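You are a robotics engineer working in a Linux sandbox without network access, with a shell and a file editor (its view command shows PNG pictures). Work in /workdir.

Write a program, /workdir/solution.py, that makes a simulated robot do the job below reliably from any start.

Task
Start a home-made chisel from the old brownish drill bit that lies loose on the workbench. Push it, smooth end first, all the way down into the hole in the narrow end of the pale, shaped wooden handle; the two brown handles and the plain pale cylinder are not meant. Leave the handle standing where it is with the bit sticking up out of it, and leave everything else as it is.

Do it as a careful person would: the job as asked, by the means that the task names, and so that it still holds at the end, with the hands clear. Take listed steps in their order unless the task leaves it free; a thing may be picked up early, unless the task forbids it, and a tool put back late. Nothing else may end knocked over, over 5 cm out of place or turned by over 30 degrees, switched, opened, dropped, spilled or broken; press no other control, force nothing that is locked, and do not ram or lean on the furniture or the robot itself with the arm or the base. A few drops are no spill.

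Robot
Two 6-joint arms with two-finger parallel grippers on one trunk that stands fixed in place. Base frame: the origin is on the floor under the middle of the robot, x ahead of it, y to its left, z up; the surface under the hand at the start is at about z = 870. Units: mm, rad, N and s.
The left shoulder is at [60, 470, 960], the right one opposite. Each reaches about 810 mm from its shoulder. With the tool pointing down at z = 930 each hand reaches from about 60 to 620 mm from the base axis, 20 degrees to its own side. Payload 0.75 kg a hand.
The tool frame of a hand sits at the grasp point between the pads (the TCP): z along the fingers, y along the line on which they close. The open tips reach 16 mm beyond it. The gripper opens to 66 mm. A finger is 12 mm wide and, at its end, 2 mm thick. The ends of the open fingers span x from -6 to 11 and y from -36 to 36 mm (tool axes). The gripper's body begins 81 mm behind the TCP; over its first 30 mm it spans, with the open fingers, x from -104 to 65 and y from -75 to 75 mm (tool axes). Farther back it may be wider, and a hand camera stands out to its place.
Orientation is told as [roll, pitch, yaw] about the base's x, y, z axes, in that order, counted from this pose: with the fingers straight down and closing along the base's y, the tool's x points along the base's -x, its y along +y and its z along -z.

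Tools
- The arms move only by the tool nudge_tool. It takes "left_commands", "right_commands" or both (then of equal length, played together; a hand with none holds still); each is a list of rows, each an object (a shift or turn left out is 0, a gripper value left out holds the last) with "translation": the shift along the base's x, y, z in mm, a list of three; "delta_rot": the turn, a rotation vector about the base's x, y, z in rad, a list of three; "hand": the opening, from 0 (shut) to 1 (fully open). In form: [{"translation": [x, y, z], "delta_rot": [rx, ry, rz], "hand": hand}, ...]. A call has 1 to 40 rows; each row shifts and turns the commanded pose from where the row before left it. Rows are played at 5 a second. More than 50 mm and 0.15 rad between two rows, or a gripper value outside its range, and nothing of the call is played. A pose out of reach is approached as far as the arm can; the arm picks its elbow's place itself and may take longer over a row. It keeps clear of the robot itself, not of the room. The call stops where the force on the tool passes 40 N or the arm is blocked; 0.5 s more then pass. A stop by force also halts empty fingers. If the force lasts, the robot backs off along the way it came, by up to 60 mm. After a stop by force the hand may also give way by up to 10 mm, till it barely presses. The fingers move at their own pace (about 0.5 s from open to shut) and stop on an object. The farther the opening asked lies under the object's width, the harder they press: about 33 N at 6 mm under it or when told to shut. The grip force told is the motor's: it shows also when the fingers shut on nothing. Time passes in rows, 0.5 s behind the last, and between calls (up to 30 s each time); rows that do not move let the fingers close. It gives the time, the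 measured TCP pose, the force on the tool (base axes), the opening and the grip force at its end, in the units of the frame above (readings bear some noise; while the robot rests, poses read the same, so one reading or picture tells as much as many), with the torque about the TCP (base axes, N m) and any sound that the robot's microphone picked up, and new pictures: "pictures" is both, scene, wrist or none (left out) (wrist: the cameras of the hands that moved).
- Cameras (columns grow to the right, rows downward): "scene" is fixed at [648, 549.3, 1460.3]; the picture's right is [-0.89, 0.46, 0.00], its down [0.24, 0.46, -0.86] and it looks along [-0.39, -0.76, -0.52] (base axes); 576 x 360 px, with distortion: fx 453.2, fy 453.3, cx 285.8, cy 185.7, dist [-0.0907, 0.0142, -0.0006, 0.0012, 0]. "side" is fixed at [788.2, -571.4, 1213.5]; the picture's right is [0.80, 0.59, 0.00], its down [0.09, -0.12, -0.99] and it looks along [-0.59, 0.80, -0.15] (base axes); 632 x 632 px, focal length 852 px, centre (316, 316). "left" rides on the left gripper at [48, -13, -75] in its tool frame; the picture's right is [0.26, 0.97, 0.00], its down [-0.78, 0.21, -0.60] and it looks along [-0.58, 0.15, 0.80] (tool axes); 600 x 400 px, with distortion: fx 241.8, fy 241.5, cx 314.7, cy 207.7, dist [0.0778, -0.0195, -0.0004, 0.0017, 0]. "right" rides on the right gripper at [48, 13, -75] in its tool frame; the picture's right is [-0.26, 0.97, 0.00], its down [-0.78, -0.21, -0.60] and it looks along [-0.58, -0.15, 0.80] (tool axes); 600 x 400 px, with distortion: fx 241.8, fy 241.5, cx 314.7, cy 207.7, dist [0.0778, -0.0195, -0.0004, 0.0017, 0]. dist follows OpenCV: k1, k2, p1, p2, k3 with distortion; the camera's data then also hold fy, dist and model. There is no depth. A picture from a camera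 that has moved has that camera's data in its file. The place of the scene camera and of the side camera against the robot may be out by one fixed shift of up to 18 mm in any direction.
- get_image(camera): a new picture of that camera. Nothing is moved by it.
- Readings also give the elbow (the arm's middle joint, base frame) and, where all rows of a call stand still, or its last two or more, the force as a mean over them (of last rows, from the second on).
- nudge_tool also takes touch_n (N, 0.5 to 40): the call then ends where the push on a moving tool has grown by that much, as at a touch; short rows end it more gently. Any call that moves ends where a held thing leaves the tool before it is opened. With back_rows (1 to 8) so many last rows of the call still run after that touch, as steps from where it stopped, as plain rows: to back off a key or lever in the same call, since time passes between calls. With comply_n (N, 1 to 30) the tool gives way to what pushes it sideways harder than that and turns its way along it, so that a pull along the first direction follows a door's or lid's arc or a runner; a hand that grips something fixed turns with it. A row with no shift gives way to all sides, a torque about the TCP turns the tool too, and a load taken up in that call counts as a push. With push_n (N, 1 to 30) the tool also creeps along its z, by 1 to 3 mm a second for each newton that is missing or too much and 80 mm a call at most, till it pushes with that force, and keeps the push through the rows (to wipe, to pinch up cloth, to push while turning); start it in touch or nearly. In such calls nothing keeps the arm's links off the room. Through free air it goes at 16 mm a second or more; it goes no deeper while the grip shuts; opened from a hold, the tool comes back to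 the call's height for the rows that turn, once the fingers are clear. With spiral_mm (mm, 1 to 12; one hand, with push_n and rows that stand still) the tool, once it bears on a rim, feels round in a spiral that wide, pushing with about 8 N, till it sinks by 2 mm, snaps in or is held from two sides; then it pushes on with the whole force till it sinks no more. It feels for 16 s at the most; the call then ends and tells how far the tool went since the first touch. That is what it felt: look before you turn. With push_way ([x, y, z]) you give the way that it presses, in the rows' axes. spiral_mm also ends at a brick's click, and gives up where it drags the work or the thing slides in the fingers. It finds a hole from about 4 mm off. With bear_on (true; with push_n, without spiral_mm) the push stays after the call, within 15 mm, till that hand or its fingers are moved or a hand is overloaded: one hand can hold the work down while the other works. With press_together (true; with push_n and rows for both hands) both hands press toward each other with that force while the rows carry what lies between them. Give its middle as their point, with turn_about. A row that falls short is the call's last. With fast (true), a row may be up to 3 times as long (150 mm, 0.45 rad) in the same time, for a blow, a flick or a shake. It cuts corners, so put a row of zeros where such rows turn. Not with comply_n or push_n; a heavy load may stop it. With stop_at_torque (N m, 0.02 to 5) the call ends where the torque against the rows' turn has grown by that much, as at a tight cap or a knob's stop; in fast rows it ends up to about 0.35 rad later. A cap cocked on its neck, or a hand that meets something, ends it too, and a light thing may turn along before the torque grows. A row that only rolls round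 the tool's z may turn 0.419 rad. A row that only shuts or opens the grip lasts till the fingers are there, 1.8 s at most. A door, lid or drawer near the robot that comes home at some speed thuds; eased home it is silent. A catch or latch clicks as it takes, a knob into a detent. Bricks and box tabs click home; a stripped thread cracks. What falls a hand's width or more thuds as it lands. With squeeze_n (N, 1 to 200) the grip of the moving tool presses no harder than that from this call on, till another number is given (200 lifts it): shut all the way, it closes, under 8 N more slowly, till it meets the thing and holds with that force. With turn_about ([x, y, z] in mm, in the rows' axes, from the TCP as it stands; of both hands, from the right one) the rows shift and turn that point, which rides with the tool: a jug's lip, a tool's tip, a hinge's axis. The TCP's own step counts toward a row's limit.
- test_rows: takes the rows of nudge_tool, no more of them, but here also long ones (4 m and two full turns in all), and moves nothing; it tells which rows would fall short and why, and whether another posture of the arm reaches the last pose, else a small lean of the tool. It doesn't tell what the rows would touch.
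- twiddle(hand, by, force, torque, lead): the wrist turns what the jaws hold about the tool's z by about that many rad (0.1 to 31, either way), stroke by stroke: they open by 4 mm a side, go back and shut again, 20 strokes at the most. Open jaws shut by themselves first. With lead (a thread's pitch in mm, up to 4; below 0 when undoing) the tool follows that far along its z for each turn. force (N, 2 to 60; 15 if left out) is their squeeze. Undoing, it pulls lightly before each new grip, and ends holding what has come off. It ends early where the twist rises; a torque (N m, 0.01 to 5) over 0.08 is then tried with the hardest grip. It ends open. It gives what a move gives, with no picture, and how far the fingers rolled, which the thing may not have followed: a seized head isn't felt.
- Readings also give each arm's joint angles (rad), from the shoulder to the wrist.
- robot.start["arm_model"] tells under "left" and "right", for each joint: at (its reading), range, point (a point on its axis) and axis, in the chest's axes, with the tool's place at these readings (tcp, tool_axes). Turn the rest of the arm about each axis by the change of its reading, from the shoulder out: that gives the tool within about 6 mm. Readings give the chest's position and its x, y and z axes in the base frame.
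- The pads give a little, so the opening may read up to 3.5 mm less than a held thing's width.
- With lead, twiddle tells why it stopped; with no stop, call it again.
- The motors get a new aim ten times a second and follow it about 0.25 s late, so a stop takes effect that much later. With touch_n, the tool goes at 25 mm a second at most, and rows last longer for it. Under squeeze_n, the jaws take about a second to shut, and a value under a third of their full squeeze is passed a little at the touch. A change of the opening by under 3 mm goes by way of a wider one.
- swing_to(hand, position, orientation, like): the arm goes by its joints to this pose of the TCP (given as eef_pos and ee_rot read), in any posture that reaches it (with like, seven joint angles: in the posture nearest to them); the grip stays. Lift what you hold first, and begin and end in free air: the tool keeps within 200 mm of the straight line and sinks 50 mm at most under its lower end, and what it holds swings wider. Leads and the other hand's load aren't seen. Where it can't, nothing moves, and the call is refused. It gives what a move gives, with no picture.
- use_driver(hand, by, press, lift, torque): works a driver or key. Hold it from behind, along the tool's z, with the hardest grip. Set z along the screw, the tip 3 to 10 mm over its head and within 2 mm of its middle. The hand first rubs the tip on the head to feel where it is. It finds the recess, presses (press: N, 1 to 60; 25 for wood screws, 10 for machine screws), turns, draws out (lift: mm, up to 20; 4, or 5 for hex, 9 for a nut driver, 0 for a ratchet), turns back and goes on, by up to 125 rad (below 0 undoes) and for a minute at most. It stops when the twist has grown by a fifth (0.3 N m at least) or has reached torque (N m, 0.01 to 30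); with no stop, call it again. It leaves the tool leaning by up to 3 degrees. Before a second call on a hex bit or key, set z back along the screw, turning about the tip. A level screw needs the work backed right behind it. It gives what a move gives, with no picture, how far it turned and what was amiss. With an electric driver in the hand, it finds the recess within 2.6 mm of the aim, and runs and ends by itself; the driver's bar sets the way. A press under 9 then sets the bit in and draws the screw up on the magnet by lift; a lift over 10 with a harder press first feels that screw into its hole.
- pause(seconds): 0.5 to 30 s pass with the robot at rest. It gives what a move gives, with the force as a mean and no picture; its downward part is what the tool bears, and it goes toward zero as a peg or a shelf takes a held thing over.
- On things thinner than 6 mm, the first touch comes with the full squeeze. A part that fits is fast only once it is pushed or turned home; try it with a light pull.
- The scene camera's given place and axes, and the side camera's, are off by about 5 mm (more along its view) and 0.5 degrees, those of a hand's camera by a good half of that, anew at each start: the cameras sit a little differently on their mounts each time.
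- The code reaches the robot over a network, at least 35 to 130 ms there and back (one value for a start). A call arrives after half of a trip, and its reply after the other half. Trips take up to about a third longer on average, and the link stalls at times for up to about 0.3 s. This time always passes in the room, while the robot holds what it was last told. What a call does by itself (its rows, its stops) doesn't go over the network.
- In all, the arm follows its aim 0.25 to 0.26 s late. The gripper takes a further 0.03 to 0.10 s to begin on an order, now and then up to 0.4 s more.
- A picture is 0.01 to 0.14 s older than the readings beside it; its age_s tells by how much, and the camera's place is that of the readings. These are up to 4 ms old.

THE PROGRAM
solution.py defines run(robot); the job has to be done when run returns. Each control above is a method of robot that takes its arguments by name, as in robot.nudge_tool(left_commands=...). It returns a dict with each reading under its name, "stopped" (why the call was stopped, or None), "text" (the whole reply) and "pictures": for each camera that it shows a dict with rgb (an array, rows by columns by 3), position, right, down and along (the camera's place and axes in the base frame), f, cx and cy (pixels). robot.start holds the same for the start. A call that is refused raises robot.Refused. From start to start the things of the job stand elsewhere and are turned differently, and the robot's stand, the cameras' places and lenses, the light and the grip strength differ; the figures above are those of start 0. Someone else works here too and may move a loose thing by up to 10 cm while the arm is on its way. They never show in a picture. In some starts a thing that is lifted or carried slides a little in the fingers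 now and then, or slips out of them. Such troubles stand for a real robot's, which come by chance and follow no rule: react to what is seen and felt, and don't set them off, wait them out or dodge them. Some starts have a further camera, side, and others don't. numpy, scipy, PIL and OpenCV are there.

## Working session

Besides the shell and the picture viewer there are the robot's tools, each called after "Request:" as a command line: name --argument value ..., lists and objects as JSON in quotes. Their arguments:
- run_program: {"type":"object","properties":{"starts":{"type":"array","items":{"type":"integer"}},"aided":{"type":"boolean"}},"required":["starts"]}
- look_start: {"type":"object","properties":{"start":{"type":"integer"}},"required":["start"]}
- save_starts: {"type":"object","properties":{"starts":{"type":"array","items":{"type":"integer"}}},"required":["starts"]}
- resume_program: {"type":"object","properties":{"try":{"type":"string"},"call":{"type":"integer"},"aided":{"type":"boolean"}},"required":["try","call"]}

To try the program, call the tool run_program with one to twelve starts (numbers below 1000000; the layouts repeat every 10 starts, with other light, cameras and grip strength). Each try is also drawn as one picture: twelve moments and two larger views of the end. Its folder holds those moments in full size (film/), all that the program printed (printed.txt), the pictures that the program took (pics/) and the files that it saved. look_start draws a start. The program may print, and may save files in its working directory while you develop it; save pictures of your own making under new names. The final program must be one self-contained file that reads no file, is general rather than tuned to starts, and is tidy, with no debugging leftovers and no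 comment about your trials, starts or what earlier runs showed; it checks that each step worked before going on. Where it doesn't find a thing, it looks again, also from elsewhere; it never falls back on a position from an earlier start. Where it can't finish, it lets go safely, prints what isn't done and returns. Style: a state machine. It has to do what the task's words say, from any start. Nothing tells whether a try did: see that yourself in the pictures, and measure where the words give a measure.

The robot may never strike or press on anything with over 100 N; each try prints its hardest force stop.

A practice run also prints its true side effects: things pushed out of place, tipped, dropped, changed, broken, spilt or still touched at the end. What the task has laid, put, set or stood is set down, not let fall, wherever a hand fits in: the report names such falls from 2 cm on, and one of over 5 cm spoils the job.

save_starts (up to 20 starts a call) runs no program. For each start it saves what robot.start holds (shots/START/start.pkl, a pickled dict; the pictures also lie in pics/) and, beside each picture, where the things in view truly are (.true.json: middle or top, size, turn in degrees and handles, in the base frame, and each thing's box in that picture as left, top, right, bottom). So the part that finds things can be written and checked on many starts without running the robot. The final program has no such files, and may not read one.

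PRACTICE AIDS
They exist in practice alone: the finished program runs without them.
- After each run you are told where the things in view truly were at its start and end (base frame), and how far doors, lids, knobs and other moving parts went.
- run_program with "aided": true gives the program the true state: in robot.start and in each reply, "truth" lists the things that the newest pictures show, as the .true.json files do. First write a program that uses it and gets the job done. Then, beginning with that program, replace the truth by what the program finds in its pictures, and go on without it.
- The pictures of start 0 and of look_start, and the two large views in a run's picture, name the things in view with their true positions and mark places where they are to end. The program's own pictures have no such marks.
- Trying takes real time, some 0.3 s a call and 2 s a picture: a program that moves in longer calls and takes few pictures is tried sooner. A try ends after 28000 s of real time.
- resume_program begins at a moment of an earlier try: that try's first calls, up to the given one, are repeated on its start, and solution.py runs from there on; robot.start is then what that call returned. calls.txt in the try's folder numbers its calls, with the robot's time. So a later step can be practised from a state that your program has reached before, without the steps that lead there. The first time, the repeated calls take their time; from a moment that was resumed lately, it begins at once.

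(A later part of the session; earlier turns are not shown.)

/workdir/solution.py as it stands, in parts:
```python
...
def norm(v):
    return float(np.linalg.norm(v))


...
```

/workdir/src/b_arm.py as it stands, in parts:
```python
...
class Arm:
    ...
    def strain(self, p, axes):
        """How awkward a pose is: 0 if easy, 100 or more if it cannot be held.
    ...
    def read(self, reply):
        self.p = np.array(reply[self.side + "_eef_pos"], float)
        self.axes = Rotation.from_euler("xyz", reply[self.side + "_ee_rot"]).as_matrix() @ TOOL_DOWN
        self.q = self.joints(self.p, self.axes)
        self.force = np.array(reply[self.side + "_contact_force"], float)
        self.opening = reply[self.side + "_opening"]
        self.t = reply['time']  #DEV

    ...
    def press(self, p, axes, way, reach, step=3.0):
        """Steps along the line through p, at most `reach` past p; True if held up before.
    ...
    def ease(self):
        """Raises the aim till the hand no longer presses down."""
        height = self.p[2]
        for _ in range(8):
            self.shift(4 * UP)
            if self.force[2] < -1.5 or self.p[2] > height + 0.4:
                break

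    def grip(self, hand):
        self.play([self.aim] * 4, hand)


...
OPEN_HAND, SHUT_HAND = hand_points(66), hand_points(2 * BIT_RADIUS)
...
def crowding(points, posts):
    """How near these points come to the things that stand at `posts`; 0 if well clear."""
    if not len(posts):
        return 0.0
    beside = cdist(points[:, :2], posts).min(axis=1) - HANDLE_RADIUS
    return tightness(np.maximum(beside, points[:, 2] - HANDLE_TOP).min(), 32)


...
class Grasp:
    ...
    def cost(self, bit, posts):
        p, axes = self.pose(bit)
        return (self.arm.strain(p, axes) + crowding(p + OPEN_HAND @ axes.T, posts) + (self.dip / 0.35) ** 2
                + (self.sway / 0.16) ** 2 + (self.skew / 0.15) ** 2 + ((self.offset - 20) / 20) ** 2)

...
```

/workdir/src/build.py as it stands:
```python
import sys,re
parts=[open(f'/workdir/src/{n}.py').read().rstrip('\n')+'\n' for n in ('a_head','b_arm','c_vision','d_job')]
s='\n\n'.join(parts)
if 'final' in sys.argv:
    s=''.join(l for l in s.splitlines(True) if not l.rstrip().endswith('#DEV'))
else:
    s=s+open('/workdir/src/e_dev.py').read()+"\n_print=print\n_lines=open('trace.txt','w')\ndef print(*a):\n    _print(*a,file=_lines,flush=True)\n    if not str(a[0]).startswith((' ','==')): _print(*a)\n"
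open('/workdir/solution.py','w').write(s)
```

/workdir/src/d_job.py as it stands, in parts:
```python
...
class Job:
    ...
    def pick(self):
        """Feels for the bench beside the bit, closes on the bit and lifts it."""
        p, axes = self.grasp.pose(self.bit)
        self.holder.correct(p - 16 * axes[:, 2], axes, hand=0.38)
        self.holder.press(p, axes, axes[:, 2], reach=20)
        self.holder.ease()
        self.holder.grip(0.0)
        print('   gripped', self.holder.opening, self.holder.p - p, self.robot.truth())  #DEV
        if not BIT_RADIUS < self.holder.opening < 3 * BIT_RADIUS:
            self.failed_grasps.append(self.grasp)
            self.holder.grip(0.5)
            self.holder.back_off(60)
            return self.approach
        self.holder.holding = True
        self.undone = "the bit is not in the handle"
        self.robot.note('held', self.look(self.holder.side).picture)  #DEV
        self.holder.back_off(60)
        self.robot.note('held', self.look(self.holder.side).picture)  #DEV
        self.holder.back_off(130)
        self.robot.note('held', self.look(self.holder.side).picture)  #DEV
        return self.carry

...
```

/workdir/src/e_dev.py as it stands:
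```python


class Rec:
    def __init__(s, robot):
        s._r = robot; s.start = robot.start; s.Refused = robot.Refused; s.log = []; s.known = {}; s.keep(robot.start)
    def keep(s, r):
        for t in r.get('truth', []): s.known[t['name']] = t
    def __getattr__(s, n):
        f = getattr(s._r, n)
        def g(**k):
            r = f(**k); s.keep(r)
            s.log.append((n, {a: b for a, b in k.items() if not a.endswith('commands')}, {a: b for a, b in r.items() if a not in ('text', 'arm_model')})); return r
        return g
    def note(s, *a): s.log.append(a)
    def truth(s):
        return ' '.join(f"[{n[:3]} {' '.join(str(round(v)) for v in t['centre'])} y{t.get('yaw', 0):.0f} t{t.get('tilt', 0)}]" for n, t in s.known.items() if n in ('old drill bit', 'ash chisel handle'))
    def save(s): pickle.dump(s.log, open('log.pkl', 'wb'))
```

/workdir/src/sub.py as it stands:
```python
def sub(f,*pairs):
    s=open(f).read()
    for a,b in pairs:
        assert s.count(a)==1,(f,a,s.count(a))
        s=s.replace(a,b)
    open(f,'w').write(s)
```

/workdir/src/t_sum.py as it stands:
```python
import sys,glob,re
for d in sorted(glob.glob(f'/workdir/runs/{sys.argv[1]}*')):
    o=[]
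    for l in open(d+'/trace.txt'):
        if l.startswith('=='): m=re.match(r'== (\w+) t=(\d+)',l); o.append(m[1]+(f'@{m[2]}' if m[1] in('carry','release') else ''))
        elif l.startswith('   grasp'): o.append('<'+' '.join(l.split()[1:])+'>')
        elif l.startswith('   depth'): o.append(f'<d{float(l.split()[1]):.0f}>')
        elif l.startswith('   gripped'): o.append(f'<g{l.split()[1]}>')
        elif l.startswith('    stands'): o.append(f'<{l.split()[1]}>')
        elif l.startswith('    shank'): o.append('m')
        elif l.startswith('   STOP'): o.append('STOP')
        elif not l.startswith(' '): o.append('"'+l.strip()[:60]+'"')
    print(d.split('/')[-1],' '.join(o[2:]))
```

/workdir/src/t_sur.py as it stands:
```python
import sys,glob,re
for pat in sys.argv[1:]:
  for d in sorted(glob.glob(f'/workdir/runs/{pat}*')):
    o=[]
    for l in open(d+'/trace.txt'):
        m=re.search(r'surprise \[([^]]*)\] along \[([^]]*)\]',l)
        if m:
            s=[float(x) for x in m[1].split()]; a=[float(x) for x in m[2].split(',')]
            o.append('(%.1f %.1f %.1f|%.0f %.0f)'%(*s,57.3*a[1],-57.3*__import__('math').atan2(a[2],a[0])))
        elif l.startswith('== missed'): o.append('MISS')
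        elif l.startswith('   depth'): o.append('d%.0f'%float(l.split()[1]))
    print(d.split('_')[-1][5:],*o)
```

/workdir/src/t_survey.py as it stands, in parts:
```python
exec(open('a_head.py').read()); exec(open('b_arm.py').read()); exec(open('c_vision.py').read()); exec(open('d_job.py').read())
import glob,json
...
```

```bash
cd /workdir/src; sed -i 's|(self.dip / 0.35) \*\* 2$|(self.dip / (0.35 if self.dip > 0 else 0.2)) ** 2|; s|(self.sway / 0.16) \*\* 2|(self.sway / 0.1) ** 2|' b_arm.py; grep -n -A3 "def cost" b_arm.py | tail -2; grep -n "self.sway /" b_arm.py; python3 t_plan.py | grep cost | grep -v stations | cut -c1-120; grep -n "grasp\|gripped\|== \|press" ../runs/021_start26/trace.txt | head -70 | cut -c1-150
```

```text
272-        return (self.arm.strain(p, axes) + crowding(p + OPEN_HAND @ axes.T, posts) + (self.dip / (0.35 if self.dip > 0 else 0.2)) ** 2
273-                + (self.sway / 0.1) ** 2 + (self.skew / 0.15) ** 2 + ((self.offset - 20) / 20) ** 2)
273:                + (self.sway / 0.1) ** 2 + (self.skew / 0.15) ** 2 + ((self.offset - 20) / 20) ** 2)
371,70,-27 h [555. -50.]: left cost 0.4 dip -7 sway 0 skew 0 off 20 q3 59 hold 0.1 az -30
465,138,65 h [555. -50.]: left cost 0.5 dip -7 sway 0 skew 0 off 20 q3 55 hold 0.1 az -30
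312,-44,-21 h [505. -50.]: right cost 0.0 dip 0 sway 0 skew 0 off 20 q3 66 hold 0.0 az 28
371,87,47 h [555. -50.]: left cost 0.4 dip -7 sway 0 skew 0 off 20 q3 66 hold 0.1 az -30
359,91,118 h [555.   0.]: left cost 1.1 dip 0 sway 0 skew -0.15 off 20 q3 62 hold 0.0 az -22
392,68,78 h [555. -50.]: left cost 0.5 dip -7 sway 0 skew 0 off 20 q3 57 hold 0.1 az -30
501,-57,102 h [605. -50.]: right cost 5.6 dip 16 sway -0.12 skew -0.15 off 20 q3 50 hold 0.6 az 18
360,6,24 h [605. -50.]: right cost 0.4 dip 8 sway 0 skew 0 off 20 q3 55 hold 0.2 az 18
351,157,179 h [555. -50.]: left cost 0.4 dip -7 sway 0 skew 0 off 20 q3 87 hold 0.1 az -30
471,142,141 h [555.   0.]: left cost 4.4 dip -7 sway 0.12 skew -0.15 off 8 q3 60 hold 0.0 az -28
392,68,78 h [455. -50.]: left cost 0.4 dip -7 sway 0 skew 0 off 20 q3 57 hold 0.0 az -28
392,68,78 h [485.  20.]: left cost 2.4 dip 0 sway -0.12 skew 0 off 20 q3 58 hold 0.0 az -28
392,68,78 h [ 485. -120.]: left cost 0.8 dip -7 sway 0 skew 0 off 20 q3 57 hold 0.5 az -38
392,68,78 h [605. -10.]: left cost 0.7 dip -7 sway 0 skew 0 off 20 q3 57 hold 10.6 az -25
1:== begin t=0.0 cpu=1 [old 501 -57 874 y102 t0] [ash 605 -50 940 y-90 t0]
2:== survey t=1.6 cpu=1 [old 501 -57 874 y102 t0] [ash 605 -50 940 y-90 t0]
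21:   grasp 4.0 right 8 -0.22 -0.15 20
22:== approach t=1.6 cpu=8 [old 501 -57 874 y102 t0] [ash 605 -50 940 y-90 t0]
39:   grasp 1.3 right 8 -0.22 -0.15 20
40:== descend t=17.9 cpu=13 [old 501 -57 874 y102 t0] [ash 605 -50 940 y-90 t0]
51:== pick t=26.0 cpu=13 [old 501 -57 874 y102 t0] [ash 605 -50 940 y-90 t0]
52:     press -12.6 [0.8 1.8 0.5] F [-18.1 -15.5  -2.5] lag [-2.  8.  6.  1.  7. -6.]
53:     press -11.9 [1.5 2.2 0.7] F [4.1 3.3 5.2] lag [-0.  9. -5.  1. 11. -1.]
54:     press -8.2 [-0.2  0.6  0.1] F [4.7 3.4 5.3] lag [ 2.  8. -0. -2.  3.  5.]
55:     press -5.5 [-1.2 -0.2 -0.3] F [-11.6  -9.5   0.9] lag [ 1.  3.  9.  2. -2. -3.]
56:     press -3.7 [-0.8 -0.6 -0.3] F [-17.4 -15.5  -0.4] lag [ 1. -2. 14.  6. -0. -8.]
57:     press -3.3 [ 0.5 -0.   0.1] F [-20.4 -17.3   2.9] lag [ 1. -4. 10.  4.  8. -5.]
58:     press -3.2 [0.8 0.1 0.2] F [-12.5 -10.3   8.4] lag [ 0. -7.  3.  2. 19. -3.]
59:     press -2.5 [2.5 0.7 0.7] F [ 1.7  1.1 19. ] lag [-1. -8. -2.  0. 18. -2.]
60:     press -2.4 [2.6 0.8 0.7] F [-3.5 -4.  15.8] lag [ -2. -13.  -3.  -4.  12.  -0.]
61:     press -2.4 [2.5 0.8 0.7] F [-3.2 -4.7 16.9] lag [ -2. -18.  -4.  -8.   7.   2.]
62:   gripped 5.6 [-2.3 -1.2  4.1] [old 499 -57 874 y93 t6] [ash 605 -50 940 y-90 t0]
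65:== withdraw t=42.4 cpu=13 [old 498 -59 874 y93 t18] [ash 605 -50 940 y-90 t0]
68:== survey t=52.1 cpu=14 [old 498 -59 874 y93 t18] [ash 605 -50 940 y-90 t0]
80:   grasp 1.8 right 8 -0.22 -0.15 20
81:== approach t=52.1 cpu=18 [old 498 -59 874 y93 t18] [ash 605 -50 940 y-90 t0]
94:   grasp 1.2 right 8 -0.22 -0.15 20
95:== descend t=60.7 cpu=21 [old 498 -59 874 y93 t18] [ash 605 -50 940 y-90 t0]
104:== pick t=68.3 cpu=22 [old 498 -59 874 y93 t18] [ash 605 -50 940 y-90 t0]
105:     press -12.8 [-0.3  1.3  0.1] F [-14.9 -14.2  -0.3] lag [ 2.  4. 15. -4.  1. -3.]
106:     press -10.3 [0.8 2.2 0.5] F [-13.9 -12.   -0.8] lag [2. 8. 5. 2. 3. 3.]
107:     press -10.1 [2.2 2.4 0.9] F [3.7 3.4 6.5] lag [ 3.  7. -3. -1.  2.  8.]
108:     press -7.0 [-0.2 -0.2 -0.1] F [3.8 3.5 5.8] lag [ 4.  6. -1. -3.  2.  8.]
109:     press -4.1 [-0.6 -0.8 -0.3] F [-2.2 -0.4  5.1] lag [ 4.  4.  2. -5.  3. 10.]
110:     press -3.5 [-0.5 -1.4 -0.3] F [-16.2 -15.1   4.4] lag [ 4. -4.  9. -7.  6. 10.]
111:     press -3.0 [ 1.  -0.4  0.2] F [-19.6 -19.3   9.3] lag [ 3. -7.  6. -8. 13.  9.]
112:     press -3.0 [1.7 0.1 0.4] F [-8.  -6.2 15.1] lag [  0. -11.   3.  -5.  16.   4.]
113:     press -2.7 [2.1 0.5 0.6] F [-10.8 -10.2  12.6] lag [ -3. -15.  -1.  -1.  16.  -0.]
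114:     press -2.6 [2.2 0.5 0.6] F [ 2.3  2.  21.4] lag [ -4. -19.  -3.  -1.  15.  -5.]
115:     press -2.5 [2.  0.5 0.6] F [-0.7 -2.7 22. ] lag [ -5. -24.  -3.  -3.  10.  -8.]
116:   gripped 0.0 [-1.6  0.1  7.1] [old 506 -59 874 y84 t126] [ash 605 -50 940 y-90 t0]
118:== approach t=88.7 cpu=22 [old 506 -59 874 y84 t126] [ash 605 -50 940 y-90 t0]
132:   grasp 2.6 right 8 -0.22 0 20
133:== approach t=90.9 cpu=26 [old 506 -59 874 y84 t126] [ash 605 -50 940 y-90 t0]
145:   grasp 0.3 right 8 -0.22 0 20
146:== descend t=96.4 cpu=30 [old 506 -59 874 y84 t126] [ash 605 -50 940 y-90 t0]
157:== pick t=104.1 cpu=30 [old 506 -59 874 y84 t126] [ash 605 -50 940 y-90 t0]
158:     press -13.3 [0.6 0.3 0.2] F [-15.9 -15.9  -2.3] lag [-2. 10.  3.  1.  7. -2.]
159:     press -10.8 [-0.5  0.7 -0. ] F [-12.9 -13.    1.2] lag [-0. 10.  3.  1.  8. -3.]
160:     press -9.6 [0.2 1.5 0.2] F [-4.6 -4.3  4.4] lag [ 1.  7.  1.  2.  7. -6.]
161:     press -8.2 [0.4 1.  0.2] F [2.  2.6 5.9] lag [ 3.  3.  3. -0.  3. -2.]
162:     press -5.8 [0.1 0.6 0.1] F [0.5 0.7 4.7] lag [ 3.  1.  5.  2. -1.  1.]
163:     press -3.0 [-0.3 -0.5 -0.1] F [-6.1 -5.   4.6] lag [ 4.  0.  6. -0.  1.  2.]
164:     press -2.9 [-0.2 -0.5 -0.1] F [-15.2 -13.8   6.3] lag [ 4. -6.  9. -3.  6.  4.]
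165:     press -2.6 [ 0.7 -0.1  0.2] F [-22.4 -18.8   7.4] lag [  4. -10.   6.  -2.  13.   2.]
166:     press -2.3 [1.1 0.2 0.3] F [-22.3 -19.4  10.2] lag [  3. -11.  -1.  -2.  21.   0.]
167:     press -2.4 [1.3 0.4 0.4] F [-11.2  -9.7  16.7] lag [  2. -14.  -8.  -1.  28.  -2.]
168:     press -2.0 [2.1 0.7 0.6] F [-1.1  0.4 23.9] lag [  1. -16. -13.  -0.  29.  -5.]
169:   gripped 0.0 [ 0.4 -0.1  6.9] [old 504 -59 874 y83 t117] [ash 605 -50 940 y-90 t0]
171:== approach t=125.0 cpu=31 [old 493 -57 874 y83 t54] [ash 605 -50 940 y-90 t0]
182:   grasp 1.0 right 16 0 0 20
183:== approach t=127.3 cpu=35 [old 493 -57 874 y83 t54] [ash 605 -50 940 y-90 t0]
197:   grasp -0.8 right 16 0 0 20
198:== descend t=133.1 cpu=40 [old 493 -57 874 y83 t54] [ash 605 -50 940 y-90 t0]
211:== pick t=141.8 cpu=40 [old 493 -57 874 y83 t54] [ash 605 -50 940 y-90 t0]
212:     press -15.1 [1.3 2.1 0.6] F [-0.1  0.1  5.3] lag [-0.  7. -2. -1.  8.  5.]
213:     press -9.0 [-0.6 -1.3 -0.4] F [-7.6 -5.1  0.3] lag [ 0.  6. 11. -2. -6.  4.]
214:     press -6.0 [-1.  -1.5 -0.5] F [-18.3 -15.1  -2.1] lag [-0.  4. 15. -4. -3.  1.]
215:     press -3.2 [ 0.3 -0.2 -0. ] F [-19.5 -15.5  -1.3] lag [-0.  9.  5. -7.  8.  1.]
216:     press -2.4 [1.9 2.  0.7] F [5.5 2.1 5.9] lag [-2. 10. -4. -2.  9. -1.]
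217:     press -1.6 [1.6 1.9 0.6] F [ 0.  -0.4  7. ] lag [-2.  6. -4.  1.  0. -2.]
218:     press -1.6 [1.5 1.9 0.6] F [9.2 6.  9.9] lag [-3.  1. -5.  6. -5. -1.]
219:     press -1.6 [1.4 1.9 0.6] F [ 8.2  5.1 10.4] lag [ -2.  -5.  -5.   3. -11.   5.]
220:     press -1.7 [0.9 1.7 0.5] F [1.7 0.9 7.3] lag [ -2. -10.  -7.   3. -13.   9.]
```

```bash
cd /workdir/src; cat > /tmp/e2.py <<'EOF'
from sub import sub
sub('b_arm.py',
('''        return (self.arm.strain(p, axes) + crowding(p + OPEN_HAND @ axes.T, posts) + (self.dip / (0.35 if self.dip > 0 else 0.2)) ** 2
                + (self.sway / 0.1) ** 2 + (self.skew / 0.15) ** 2 + ((self.offset - 20) / 20) ** 2)
''','''        oddities = [self.dip / (0.35 if self.dip > 0 else 0.2), self.sway / 0.1, self.skew / 0.15, self.offset / 20 - 1]
        return self.arm.strain(p, axes) + crowding(p + OPEN_HAND @ axes.T, posts) + norm(oddities) ** 2
'''))
sub('d_job.py',
('''        """Feels for the bench beside the bit, closes on the bit and lifts it."""
''','''        """Feels for the bench beside the bit, closes on the bit and lifts it.

        Leaning fingers rise off the bench as they close, so they feel for it twice.
        """
'''),
('''        self.holder.press(p, axes, axes[:, 2], reach=20)
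        self.holder.ease()
        self.holder.grip(0.0)
''','''        for hand in (0.18, 0.0):
            self.holder.press(p, axes, axes[:, 2], reach=20)
            self.holder.ease()
            self.holder.grip(hand)
'''))
EOF
PYTHONPATH=. python3 /tmp/e2.py; python3 build.py; python3 -c "import ast;ast.parse(open('../solution.py').read())"
```

```text
(no output)
```

Request:
run_program --starts '[36,39,33,46,49,30]' --aided true

```text
start 36: the program ran to its end; ended at 190 s after 151 calls; force stops 0; side effects: none; picture: runs/022_start36/film.png
truly, at the start (base frame, mm): old drill bit middle [501.0, -57.0, 874.0], turned 102.0 degrees; ash chisel handle bore top [605.0, -50.0, 970.0], turned -90.0 degrees; walnut chisel handle middle [610.0, 30.0, 940.0], turned -90.0 degrees; cherry chisel handle middle [610.0, -130.0, 940.0], turned -90.0 degrees; brass ferrule middle [595.0, 120.0, 877.0], turned -90.0 degrees; ash chisel handle middle [605.0, -50.0, 940.0], turned -90.0 degrees; copper ferrule middle [590.0, 170.0, 877.0], turned -90.0 degrees; thick drill bit middle [615.0, 288.0, 939.0], turned 124.0 degrees; boring jig thumbscrew middle [631.0, -310.0, 1004.0], turned to 0.0 degrees (shut 0.0, open 900.0); right eye shield middle [721.0, 115.0, 1099.0], turned to -0.0 degrees (shut 0.0, open 70.0)
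truly, at the end (base frame, mm): old drill bit middle [604.0, -51.0, 1025.0], turned -27.0 degrees; ash chisel handle bore top [605.0, -50.0, 970.0], turned -91.0 degrees; right eye shield middle [721.0, 115.0, 1099.0], turned to -0.0 degrees (shut 0.0, open 70.0); walnut chisel handle middle [610.0, 30.0, 940.0], turned -90.0 degrees; cherry chisel handle middle [610.0, -130.0, 940.0], turned -90.0 degrees; ash chisel handle middle [605.0, -50.0, 940.0], turned -91.0 degrees; brass ferrule middle [595.0, 120.0, 877.0], turned -90.0 degrees; copper ferrule middle [590.0, 170.0, 877.0], turned -90.0 degrees; thick drill bit middle [615.0, 288.0, 939.0], turned 124.0 degrees; spare handle blank middle [720.0, -50.0, 940.0], turned -90.0 degrees; boring jig thumbscrew middle [631.0, -310.0, 1004.0], turned to 0.0 degrees (shut 0.0, open 900.0); medium drill bit middle [615.0, 330.0, 936.0], turned 93.0 degrees; grinding wheels middle [810.0, 250.0, 1020.0], turned to 0.0 degrees (shut 0.0, open 360.0); grinder switch middle [726.0, 250.0, 908.0], turned to -15.0 degrees (shut -15.0, open 15.0); left eye shield middle [721.0, 385.0, 1099.0], turned to -0.0 degrees (shut 0.0, open 70.0); boring jig shoe middle [686.0, -310.0, 1004.0], slid to 0.0 (shut 0.0, open 5.0)
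truly, parts that move: boring jig thumbscrew turns from 0 (shut) to 900 (open) degrees: 0 at the start, 0 to 0 on the way, 0 at the end; right eye shield turns from 0 (shut) to 70 (open) degrees: -0 at the start, -0 to -0 on the way, -0 at the end; left eye shield turns from 0 (shut) to 70 (open) degrees: -0 at the start, -0 to -0 on the way, -0 at the end; boring jig shoe slides from 0 (shut) to 5 (open) mm: 0 at the start, 0 to 0 on the way, 0 at the end; drill press chuck turns from 0 (shut) to 360 (open) degrees: 0 at the start, 0 to 0 on the way, 0 at the end; grinder switch turns from -15 (shut) to 15 (open) degrees: -15 at the start, -15 to -15 on the way, -15 at the end; grinding wheels turns from 0 (shut) to 360 (open) degrees: 0 at the start, 0 to 0 on the way, 0 at the end
Done: the bit is seated in the pale handle.

start 39: the program ran to its end; ended at 191 s after 138 calls; force stops 0; side effects: none; picture: runs/022_start39/film.png
truly, at the start (base frame, mm): old drill bit middle [471.0, 142.0, 874.0], turned 141.0 degrees; ash chisel handle bore top [555.0, 0.0, 970.0], turned -90.0 degrees; sanding block middle [560.0, -460.0, 885.0], turned 0.0 degrees; boring jig thumbscrew middle [581.0, -260.0, 1004.0], turned to 0.0 degrees (shut 0.0, open 900.0); walnut chisel handle middle [560.0, 80.0, 940.0], turned -90.0 degrees; ash chisel handle middle [555.0, 0.0, 940.0], turned -90.0 degrees; brass ferrule middle [545.0, 170.0, 877.0], turned -90.0 degrees; right eye shield middle [670.0, 165.0, 1099.0], turned to -0.0 degrees (shut 0.0, open 70.0); copper ferrule middle [540.0, 220.0, 877.0], turned -90.0 degrees; boring jig shoe middle [637.0, -260.0, 1004.0], slid to 0.0 (shut 0.0, open 5.0); cherry chisel handle middle [560.0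, -80.0, 940.0], turned -90.0 degrees; thick drill bit middle [565.0, 338.0, 939.0], turned 124.0 degrees; drill press chuck middle [660.0, -260.0, 1293.0], turned to 0.0 degrees (shut 0.0, open 360.0)
truly, at the end (base frame, mm): old drill bit middle [555.0, -1.0, 1025.0], turned 8.0 degrees; ash chisel handle bore top [555.0, 0.0, 970.0], turned -90.0 degrees; boring jig thumbscrew middle [581.0, -260.0, 1004.0], turned to 0.0 degrees (shut 0.0, open 900.0); cherry chisel handle middle [560.0, -80.0, 940.0], turned -90.0 degrees; boring jig shoe middle [637.0, -260.0, 1004.0], slid to 0.0 (shut 0.0, open 5.0); ash chisel handle middle [555.0, 0.0, 940.0], turned -90.0 degrees; walnut chisel handle middle [560.0, 80.0, 940.0], turned -90.0 degrees; drill press chuck middle [660.0, -260.0, 1293.0], turned to 0.0 degrees (shut 0.0, open 360.0); right eye shield middle [670.0, 165.0, 1099.0], turned to -0.0 degrees (shut 0.0, open 70.0); spare handle blank middle [670.0, 0.0, 940.0], turned -90.0 degrees; brass ferrule middle [545.0, 170.0, 877.0], turned -90.0 degrees; foam wax pad middle [680.0, -85.0, 883.0]; lid middle [810.0, -95.0, 1080.0], turned -90.0 degrees; copper ferrule middle [540.0, 220.0, 877.0], turned -90.0 degrees; drill press quill middle [660.0, -260.0, 1398.0], slid to -0.0 (shut 0.0, open 86.0); drill press feed lever middle [710.0, -168.0, 1410.0], turned to -0.0 degrees (shut 0.0, open 130.0)
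truly, parts that move: boring jig thumbscrew turns from 0 (shut) to 900 (open) degrees: 0 at the start, 0 to 0 on the way, 0 at the end; right eye shield turns from 0 (shut) to 70 (open) degrees: -0 at the start, -0 to -0 on the way, -0 at the end; boring jig shoe slides from 0 (shut) to 5 (open) mm: 0 at the start, 0 to 0 on the way, 0 at the end; drill press chuck turns from 0 (shut) to 360 (open) degrees: 0 at the start, 0 to 0 on the way, 0 at the end; grinder switch turns from -15 (shut) to 15 (open) degrees: -15 at the start, -15 to -15 on the way, -15 at the end; grinding wheels turns from 0 (shut) to 360 (open) degrees: 0 at the start, 0 to 0 on the way, 0 at the end; left eye shield turns from 0 (shut) to 70 (open) degrees: -0 at the start, -0 to -0 on the way, -0 at the end; drill press quill slides from 0 (shut) to 86 (open) mm: -0 at the start, -0 to -0 on the way, -0 at the end
Done: the bit is seated in the pale handle.

start 33: the program ran to its end; ended at 366 s after 284 calls; force stops 0; side effects: none; picture: runs/022_start33/film.png
truly, at the start (base frame, mm): old drill bit middle [371.0, 87.0, 874.0], turned 47.0 degrees; ash chisel handle bore top [555.0, -50.0, 970.0], turned -90.0 degrees; thick drill bit middle [565.0, 288.0, 939.0], turned 124.0 degrees; copper ferrule middle [540.0, 170.0, 877.0], turned -90.0 degrees; cherry chisel handle middle [560.0, -130.0, 940.0], turned -90.0 degrees; medium drill bit middle [565.0, 330.0, 936.0], turned 93.0 degrees; brass ferrule middle [545.0, 120.0, 877.0], turned -90.0 degrees; walnut chisel handle middle [560.0, 30.0, 940.0], turned -90.0 degrees; right eye shield middle [671.0, 115.0, 1099.0], turned to -0.0 degrees (shut 0.0, open 70.0); ash chisel handle middle [555.0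, -50.0, 940.0], turned -90.0 degrees; thin drill bit middle [565.0, 372.0, 927.0], turned -84.0 degrees; drill bit block middle [565.0, 330.0, 888.0], turned -90.0 degrees; boring jig thumbscrew middle [581.0, -310.0, 1004.0], turned to 0.0 degrees (shut 0.0, open 900.0); left eye shield middle [671.0, 385.0, 1099.0], turned to -0.0 degrees (shut 0.0, open 70.0)
truly, at the end (base frame, mm): old drill bit middle [555.0, -51.0, 1025.0], turned 125.0 degrees; ash chisel handle bore top [555.0, -50.0, 970.0], turned -90.0 degrees; boring jig thumbscrew middle [581.0, -310.0, 1004.0], turned to 0.0 degrees (shut 0.0, open 900.0); boring jig shoe middle [636.0, -310.0, 1004.0], slid to 0.0 (shut 0.0, open 5.0); cherry chisel handle middle [560.0, -130.0, 940.0], turned -90.0 degrees; drill press chuck middle [660.0, -310.0, 1293.0], turned to 0.0 degrees (shut 0.0, open 360.0); walnut chisel handle middle [560.0, 30.0, 940.0], turned -90.0 degrees; ash chisel handle middle [555.0, -50.0, 940.0], turned -90.0 degrees; right eye shield middle [671.0, 115.0, 1099.0], turned to -0.0 degrees (shut 0.0, open 70.0); brass ferrule middle [545.0, 120.0, 877.0], turned -90.0 degrees; drill press quill middle [660.0, -310.0, 1398.0], slid to -0.0 (shut 0.0, open 86.0); spare handle blank middle [670.0, -50.0, 940.0], turned -90.0 degrees; lid middle [810.0, -145.0, 1080.0], turned -90.0 degrees; copper ferrule middle [540.0, 170.0, 877.0], turned -90.0 degrees; drill press feed lever middle [710.0, -218.0, 1410.0], turned to -0.0 degrees (shut 0.0, open 130.0); foam wax pad middle [680.0, -135.0, 883.0]
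truly, parts that move: right eye shield turns from 0 (shut) to 70 (open) degrees: -0 at the start, -0 to -0 on the way, -0 at the end; boring jig thumbscrew turns from 0 (shut) to 900 (open) degrees: 0 at the start, 0 to 0 on the way, 0 at the end; left eye shield turns from 0 (shut) to 70 (open) degrees: -0 at the start, -0 to -0 on the way, -0 at the end; boring jig shoe slides from 0 (shut) to 5 (open) mm: 0 at the start, 0 to 0 on the way, 0 at the end; drill press chuck turns from 0 (shut) to 360 (open) degrees: 0 at the start, 0 to 0 on the way, 0 at the end; grinder switch turns from -15 (shut) to 15 (open) degrees: -15 at the start, -15 to -15 on the way, -15 at the end; drill press quill slides from 0 (shut) to 86 (open) mm: -0 at the start, -0 to -0 on the way, -0 at the end; drill press feed lever turns from 0 (shut) to 130 (open) degrees: -0 at the start, -0 to -0 on the way, -0 at the end
hover: the handle is not where it was
Done: the bit is seated in the pale handle.

start 46: the program ran to its end; ended at 264 s after 191 calls; force stops 0; side effects: none; picture: runs/022_start46/film.png
truly, at the start (base frame, mm): old drill bit middle [501.0, -57.0, 874.0], turned 102.0 degrees; ash chisel handle bore top [605.0, -50.0, 970.0], turned -90.0 degrees; cherry chisel handle middle [610.0, -130.0, 940.0], turned -90.0 degrees; boring jig thumbscrew middle [631.0, -310.0, 1004.0], turned to 0.0 degrees (shut 0.0, open 900.0); ash chisel handle middle [605.0, -50.0, 940.0], turned -90.0 degrees; walnut chisel handle middle [610.0, 30.0, 940.0], turned -90.0 degrees; brass ferrule middle [595.0, 120.0, 877.0], turned -90.0 degrees; copper ferrule middle [590.0, 170.0, 877.0], turned -90.0 degrees; boring jig shoe middle [686.0, -310.0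, 1004.0], slid to 0.0 (shut 0.0, open 5.0); right eye shield middle [721.0, 115.0, 1099.0], turned to -0.0 degrees (shut 0.0, open 70.0); thick drill bit middle [615.0, 288.0, 939.0], turned 124.0 degrees; drill press chuck middle [710.0, -310.0, 1293.0], turned to 0.0 degrees (shut 0.0, open 360.0)
truly, at the end (base frame, mm): old drill bit middle [604.0, -50.0, 1025.0], turned -80.0 degrees; ash chisel handle bore top [605.0, -50.0, 970.0], turned -90.0 degrees; right eye shield middle [721.0, 115.0, 1099.0], turned to -0.0 degrees (shut 0.0, open 70.0); walnut chisel handle middle [610.0, 30.0, 940.0], turned -90.0 degrees; ash chisel handle middle [605.0, -50.0, 940.0], turned -90.0 degrees; brass ferrule middle [595.0, 120.0, 877.0], turned -90.0 degrees; cherry chisel handle middle [610.0, -130.0, 940.0], turned -90.0 degrees; spare handle blank middle [720.0, -50.0, 940.0], turned -90.0 degrees; thick drill bit middle [615.0, 288.0, 939.0], turned 124.0 degrees; grinding wheels middle [810.0, 250.0, 1020.0], turned to 0.0 degrees (shut 0.0, open 360.0); grinder switch middle [726.0, 250.0, 908.0], turned to -15.0 degrees (shut -15.0, open 15.0); boring jig thumbscrew middle [631.0, -310.0, 1004.0], turned to 0.0 degrees (shut 0.0, open 900.0); medium drill bit middle [615.0, 330.0, 936.0], turned 93.0 degrees; drill bit block middle [615.0, 330.0, 888.0], turned -90.0 degrees; boring jig shoe middle [686.0, -310.0, 1004.0], slid to 0.0 (shut 0.0, open 5.0); thin drill bit middle [615.0, 372.0, 927.0], turned -84.0 degrees
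truly, parts that move: boring jig thumbscrew turns from 0 (shut) to 900 (open) degrees: 0 at the start, 0 to 0 on the way, 0 at the end; boring jig shoe slides from 0 (shut) to 5 (open) mm: 0 at the start, 0 to 0 on the way, 0 at the end; right eye shield turns from 0 (shut) to 70 (open) degrees: -0 at the start, -0 to -0 on the way, -0 at the end; drill press chuck turns from 0 (shut) to 360 (open) degrees: 0 at the start, 0 to 0 on the way, 0 at the end; grinder switch turns from -15 (shut) to 15 (open) degrees: -15 at the start, -15 to -15 on the way, -15 at the end; left eye shield turns from 0 (shut) to 70 (open) degrees: -0 at the start, -0 to -0 on the way, -0 at the end; grinding wheels turns from 0 (shut) to 360 (open) degrees: 0 at the start, 0 to 0 on the way, 0 at the end
pick: the bit has left the fingers
withdraw: stopped in row 2 (right hand): the held thing left the tool; the commanded pose is now the measured one
Done: the bit is seated in the pale handle.

start 49: the program ran to its end; ended at 197 s after 139 calls; force stops 0; side effects: none; picture: runs/022_start49/film.png
truly, at the start (base frame, mm): old drill bit middle [471.0, 142.0, 874.0], turned 141.0 degrees; ash chisel handle bore top [555.0, 0.0, 970.0], turned -90.0 degrees; walnut chisel handle middle [560.0, 80.0, 940.0], turned -90.0 degrees; cherry chisel handle middle [560.0, -80.0, 940.0], turned -90.0 degrees; copper ferrule middle [540.0, 220.0, 877.0], turned -90.0 degrees; brass ferrule middle [545.0, 170.0, 877.0], turned -90.0 degrees; right eye shield middle [671.0, 165.0, 1099.0], turned to -0.0 degrees (shut 0.0, open 70.0); ash chisel handle middle [555.0, 0.0, 940.0], turned -90.0 degrees; thick drill bit middle [565.0, 338.0, 939.0], turned 124.0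 degrees; boring jig thumbscrew middle [581.0, -260.0, 1004.0], turned to 0.0 degrees (shut 0.0, open 900.0); medium drill bit middle [565.0, 380.0, 936.0], turned 93.0 degrees; thin drill bit middle [565.0, 422.0, 927.0], turned -84.0 degrees; drill bit block middle [565.0, 380.0, 888.0], turned -90.0 degrees; boring jig shoe middle [636.0, -260.0, 1004.0], slid to 0.0 (shut 0.0, open 5.0); left eye shield middle [671.0, 435.0, 1099.0], turned to -0.0 degrees (shut 0.0, open 70.0)
truly, at the end (base frame, mm): old drill bit middle [555.0, 0.0, 1025.0], turned 46.0 degrees; ash chisel handle bore top [555.0, 0.0, 970.0], turned -90.0 degrees; boring jig thumbscrew middle [581.0, -260.0, 1004.0], turned to 0.0 degrees (shut 0.0, open 900.0); cherry chisel handle middle [560.0, -80.0, 940.0], turned -90.0 degrees; boring jig shoe middle [636.0, -260.0, 1004.0], slid to 0.0 (shut 0.0, open 5.0); walnut chisel handle middle [560.0, 80.0, 940.0], turned -90.0 degrees; ash chisel handle middle [555.0, 0.0, 940.0], turned -90.0 degrees; drill press chuck middle [660.0, -260.0, 1293.0], turned to 0.0 degrees (shut 0.0, open 360.0); right eye shield middle [671.0, 165.0, 1099.0], turned to -0.0 degrees (shut 0.0, open 70.0); brass ferrule middle [545.0, 170.0, 877.0], turned -90.0 degrees; spare handle blank middle [670.0, 0.0, 940.0], turned -90.0 degrees; copper ferrule middle [540.0, 220.0, 877.0], turned -90.0 degrees; foam wax pad middle [680.0, -85.0, 883.0]; drill press switch middle [606.0, -260.0, 1418.0], turned to -15.0 degrees (shut -15.0, open 15.0); lid middle [810.0, -95.0, 1080.0], turned -90.0 degrees; drill press quill middle [660.0, -260.0, 1398.0], slid to -0.0 (shut 0.0, open 86.0)
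truly, parts that move: right eye shield turns from 0 (shut) to 70 (open) degrees: -0 at the start, -0 to -0 on the way, -0 at the end; boring jig thumbscrew turns from 0 (shut) to 900 (open) degrees: 0 at the start, 0 to 0 on the way, 0 at the end; boring jig shoe slides from 0 (shut) to 5 (open) mm: 0 at the start, 0 to 0 on the way, 0 at the end; left eye shield turns from 0 (shut) to 70 (open) degrees: -0 at the start, -0 to -0 on the way, -0 at the end; drill press chuck turns from 0 (shut) to 360 (open) degrees: 0 at the start, 0 to 0 on the way, 0 at the end; grinder switch turns from -15 (shut) to 15 (open) degrees: -15 at the start, -15 to -15 on the way, -15 at the end; grinding wheels turns from 0 (shut) to 360 (open) degrees: 0 at the start, 0 to 0 on the way, 0 at the end; drill press switch turns from -15 (shut) to 15 (open) degrees: -15 at the start, -15 to -15 on the way, -15 at the end
Done: the bit is seated in the pale handle.

start 30: the program ran to its end; ended at 197 s after 151 calls; force stops 0; side effects: none; picture: runs/022_start30/film.png
truly, at the start (base frame, mm): old drill bit middle [371.0, 70.0, 874.0], turned -27.0 degrees; ash chisel handle bore top [555.0, -50.0, 970.0], turned -90.0 degrees; cherry chisel handle middle [560.0, -130.0, 940.0], turned -90.0 degrees; ash chisel handle middle [555.0, -50.0, 940.0], turned -90.0 degrees; walnut chisel handle middle [560.0, 30.0, 940.0], turned -90.0 degrees; brass ferrule middle [545.0, 120.0, 877.0], turned -90.0 degrees; copper ferrule middle [540.0, 170.0, 877.0], turned -90.0 degrees; right eye shield middle [670.0, 115.0, 1099.0], turned to -0.0 degrees (shut 0.0, open 70.0); thick drill bit middle [565.0, 288.0, 939.0], turned 124.0 degrees; boring jig thumbscrew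 middle [581.0, -310.0, 1004.0], turned to 0.0 degrees (shut 0.0, open 900.0); medium drill bit middle [565.0, 330.0, 936.0], turned 93.0 degrees; spare handle blank middle [670.0, -50.0, 940.0], turned -90.0 degrees
truly, at the end (base frame, mm): old drill bit middle [556.0, -49.0, 1025.0], turned 124.0 degrees; ash chisel handle bore top [555.0, -50.0, 970.0], turned -90.0 degrees; boring jig thumbscrew middle [581.0, -310.0, 1004.0], turned to 0.0 degrees (shut 0.0, open 900.0); cherry chisel handle middle [560.0, -130.0, 940.0], turned -90.0 degrees; boring jig shoe middle [637.0, -310.0, 1004.0], slid to 0.0 (shut 0.0, open 5.0); walnut chisel handle middle [560.0, 30.0, 940.0], turned -90.0 degrees; ash chisel handle middle [555.0, -50.0, 940.0], turned -90.0 degrees; drill press chuck middle [660.0, -310.0, 1293.0], turned to 0.0 degrees (shut 0.0, open 360.0); right eye shield middle [670.0, 115.0, 1099.0], turned to -0.0 degrees (shut 0.0, open 70.0); spare handle blank middle [670.0, -50.0, 940.0], turned -90.0 degrees; brass ferrule middle [545.0, 120.0, 877.0], turned -90.0 degrees; foam wax pad middle [680.0, -135.0, 883.0]; copper ferrule middle [540.0, 170.0, 877.0], turned -90.0 degrees; lid middle [810.0, -145.0, 1080.0], turned -90.0 degrees; drill press feed lever middle [710.0, -218.0, 1410.0], turned to -0.0 degrees (shut 0.0, open 130.0); water bottle middle [810.0, -145.0, 976.0], turned -90.0 degrees
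truly, parts that move: right eye shield turns from 0 (shut) to 70 (open) degrees: -0 at the start, -0 to -0 on the way, -0 at the end; boring jig thumbscrew turns from 0 (shut) to 900 (open) degrees: 0 at the start, 0 to 0 on the way, 0 at the end; boring jig shoe slides from 0 (shut) to 5 (open) mm: 0 at the start, 0 to 0 on the way, 0 at the end; drill press chuck turns from 0 (shut) to 360 (open) degrees: 0 at the start, 0 to 0 on the way, 0 at the end; grinder switch turns from -15 (shut) to 15 (open) degrees: -15 at the start, -15 to -15 on the way, -15 at the end; grinding wheels turns from 0 (shut) to 360 (open) degrees: 0 at the start, 0 to 0 on the way, 0 at the end; drill press feed lever turns from 0 (shut) to 130 (open) degrees: -0 at the start, -0 to -0 on the way, -0 at the end
Done: the bit is seated in the pale handle.
```

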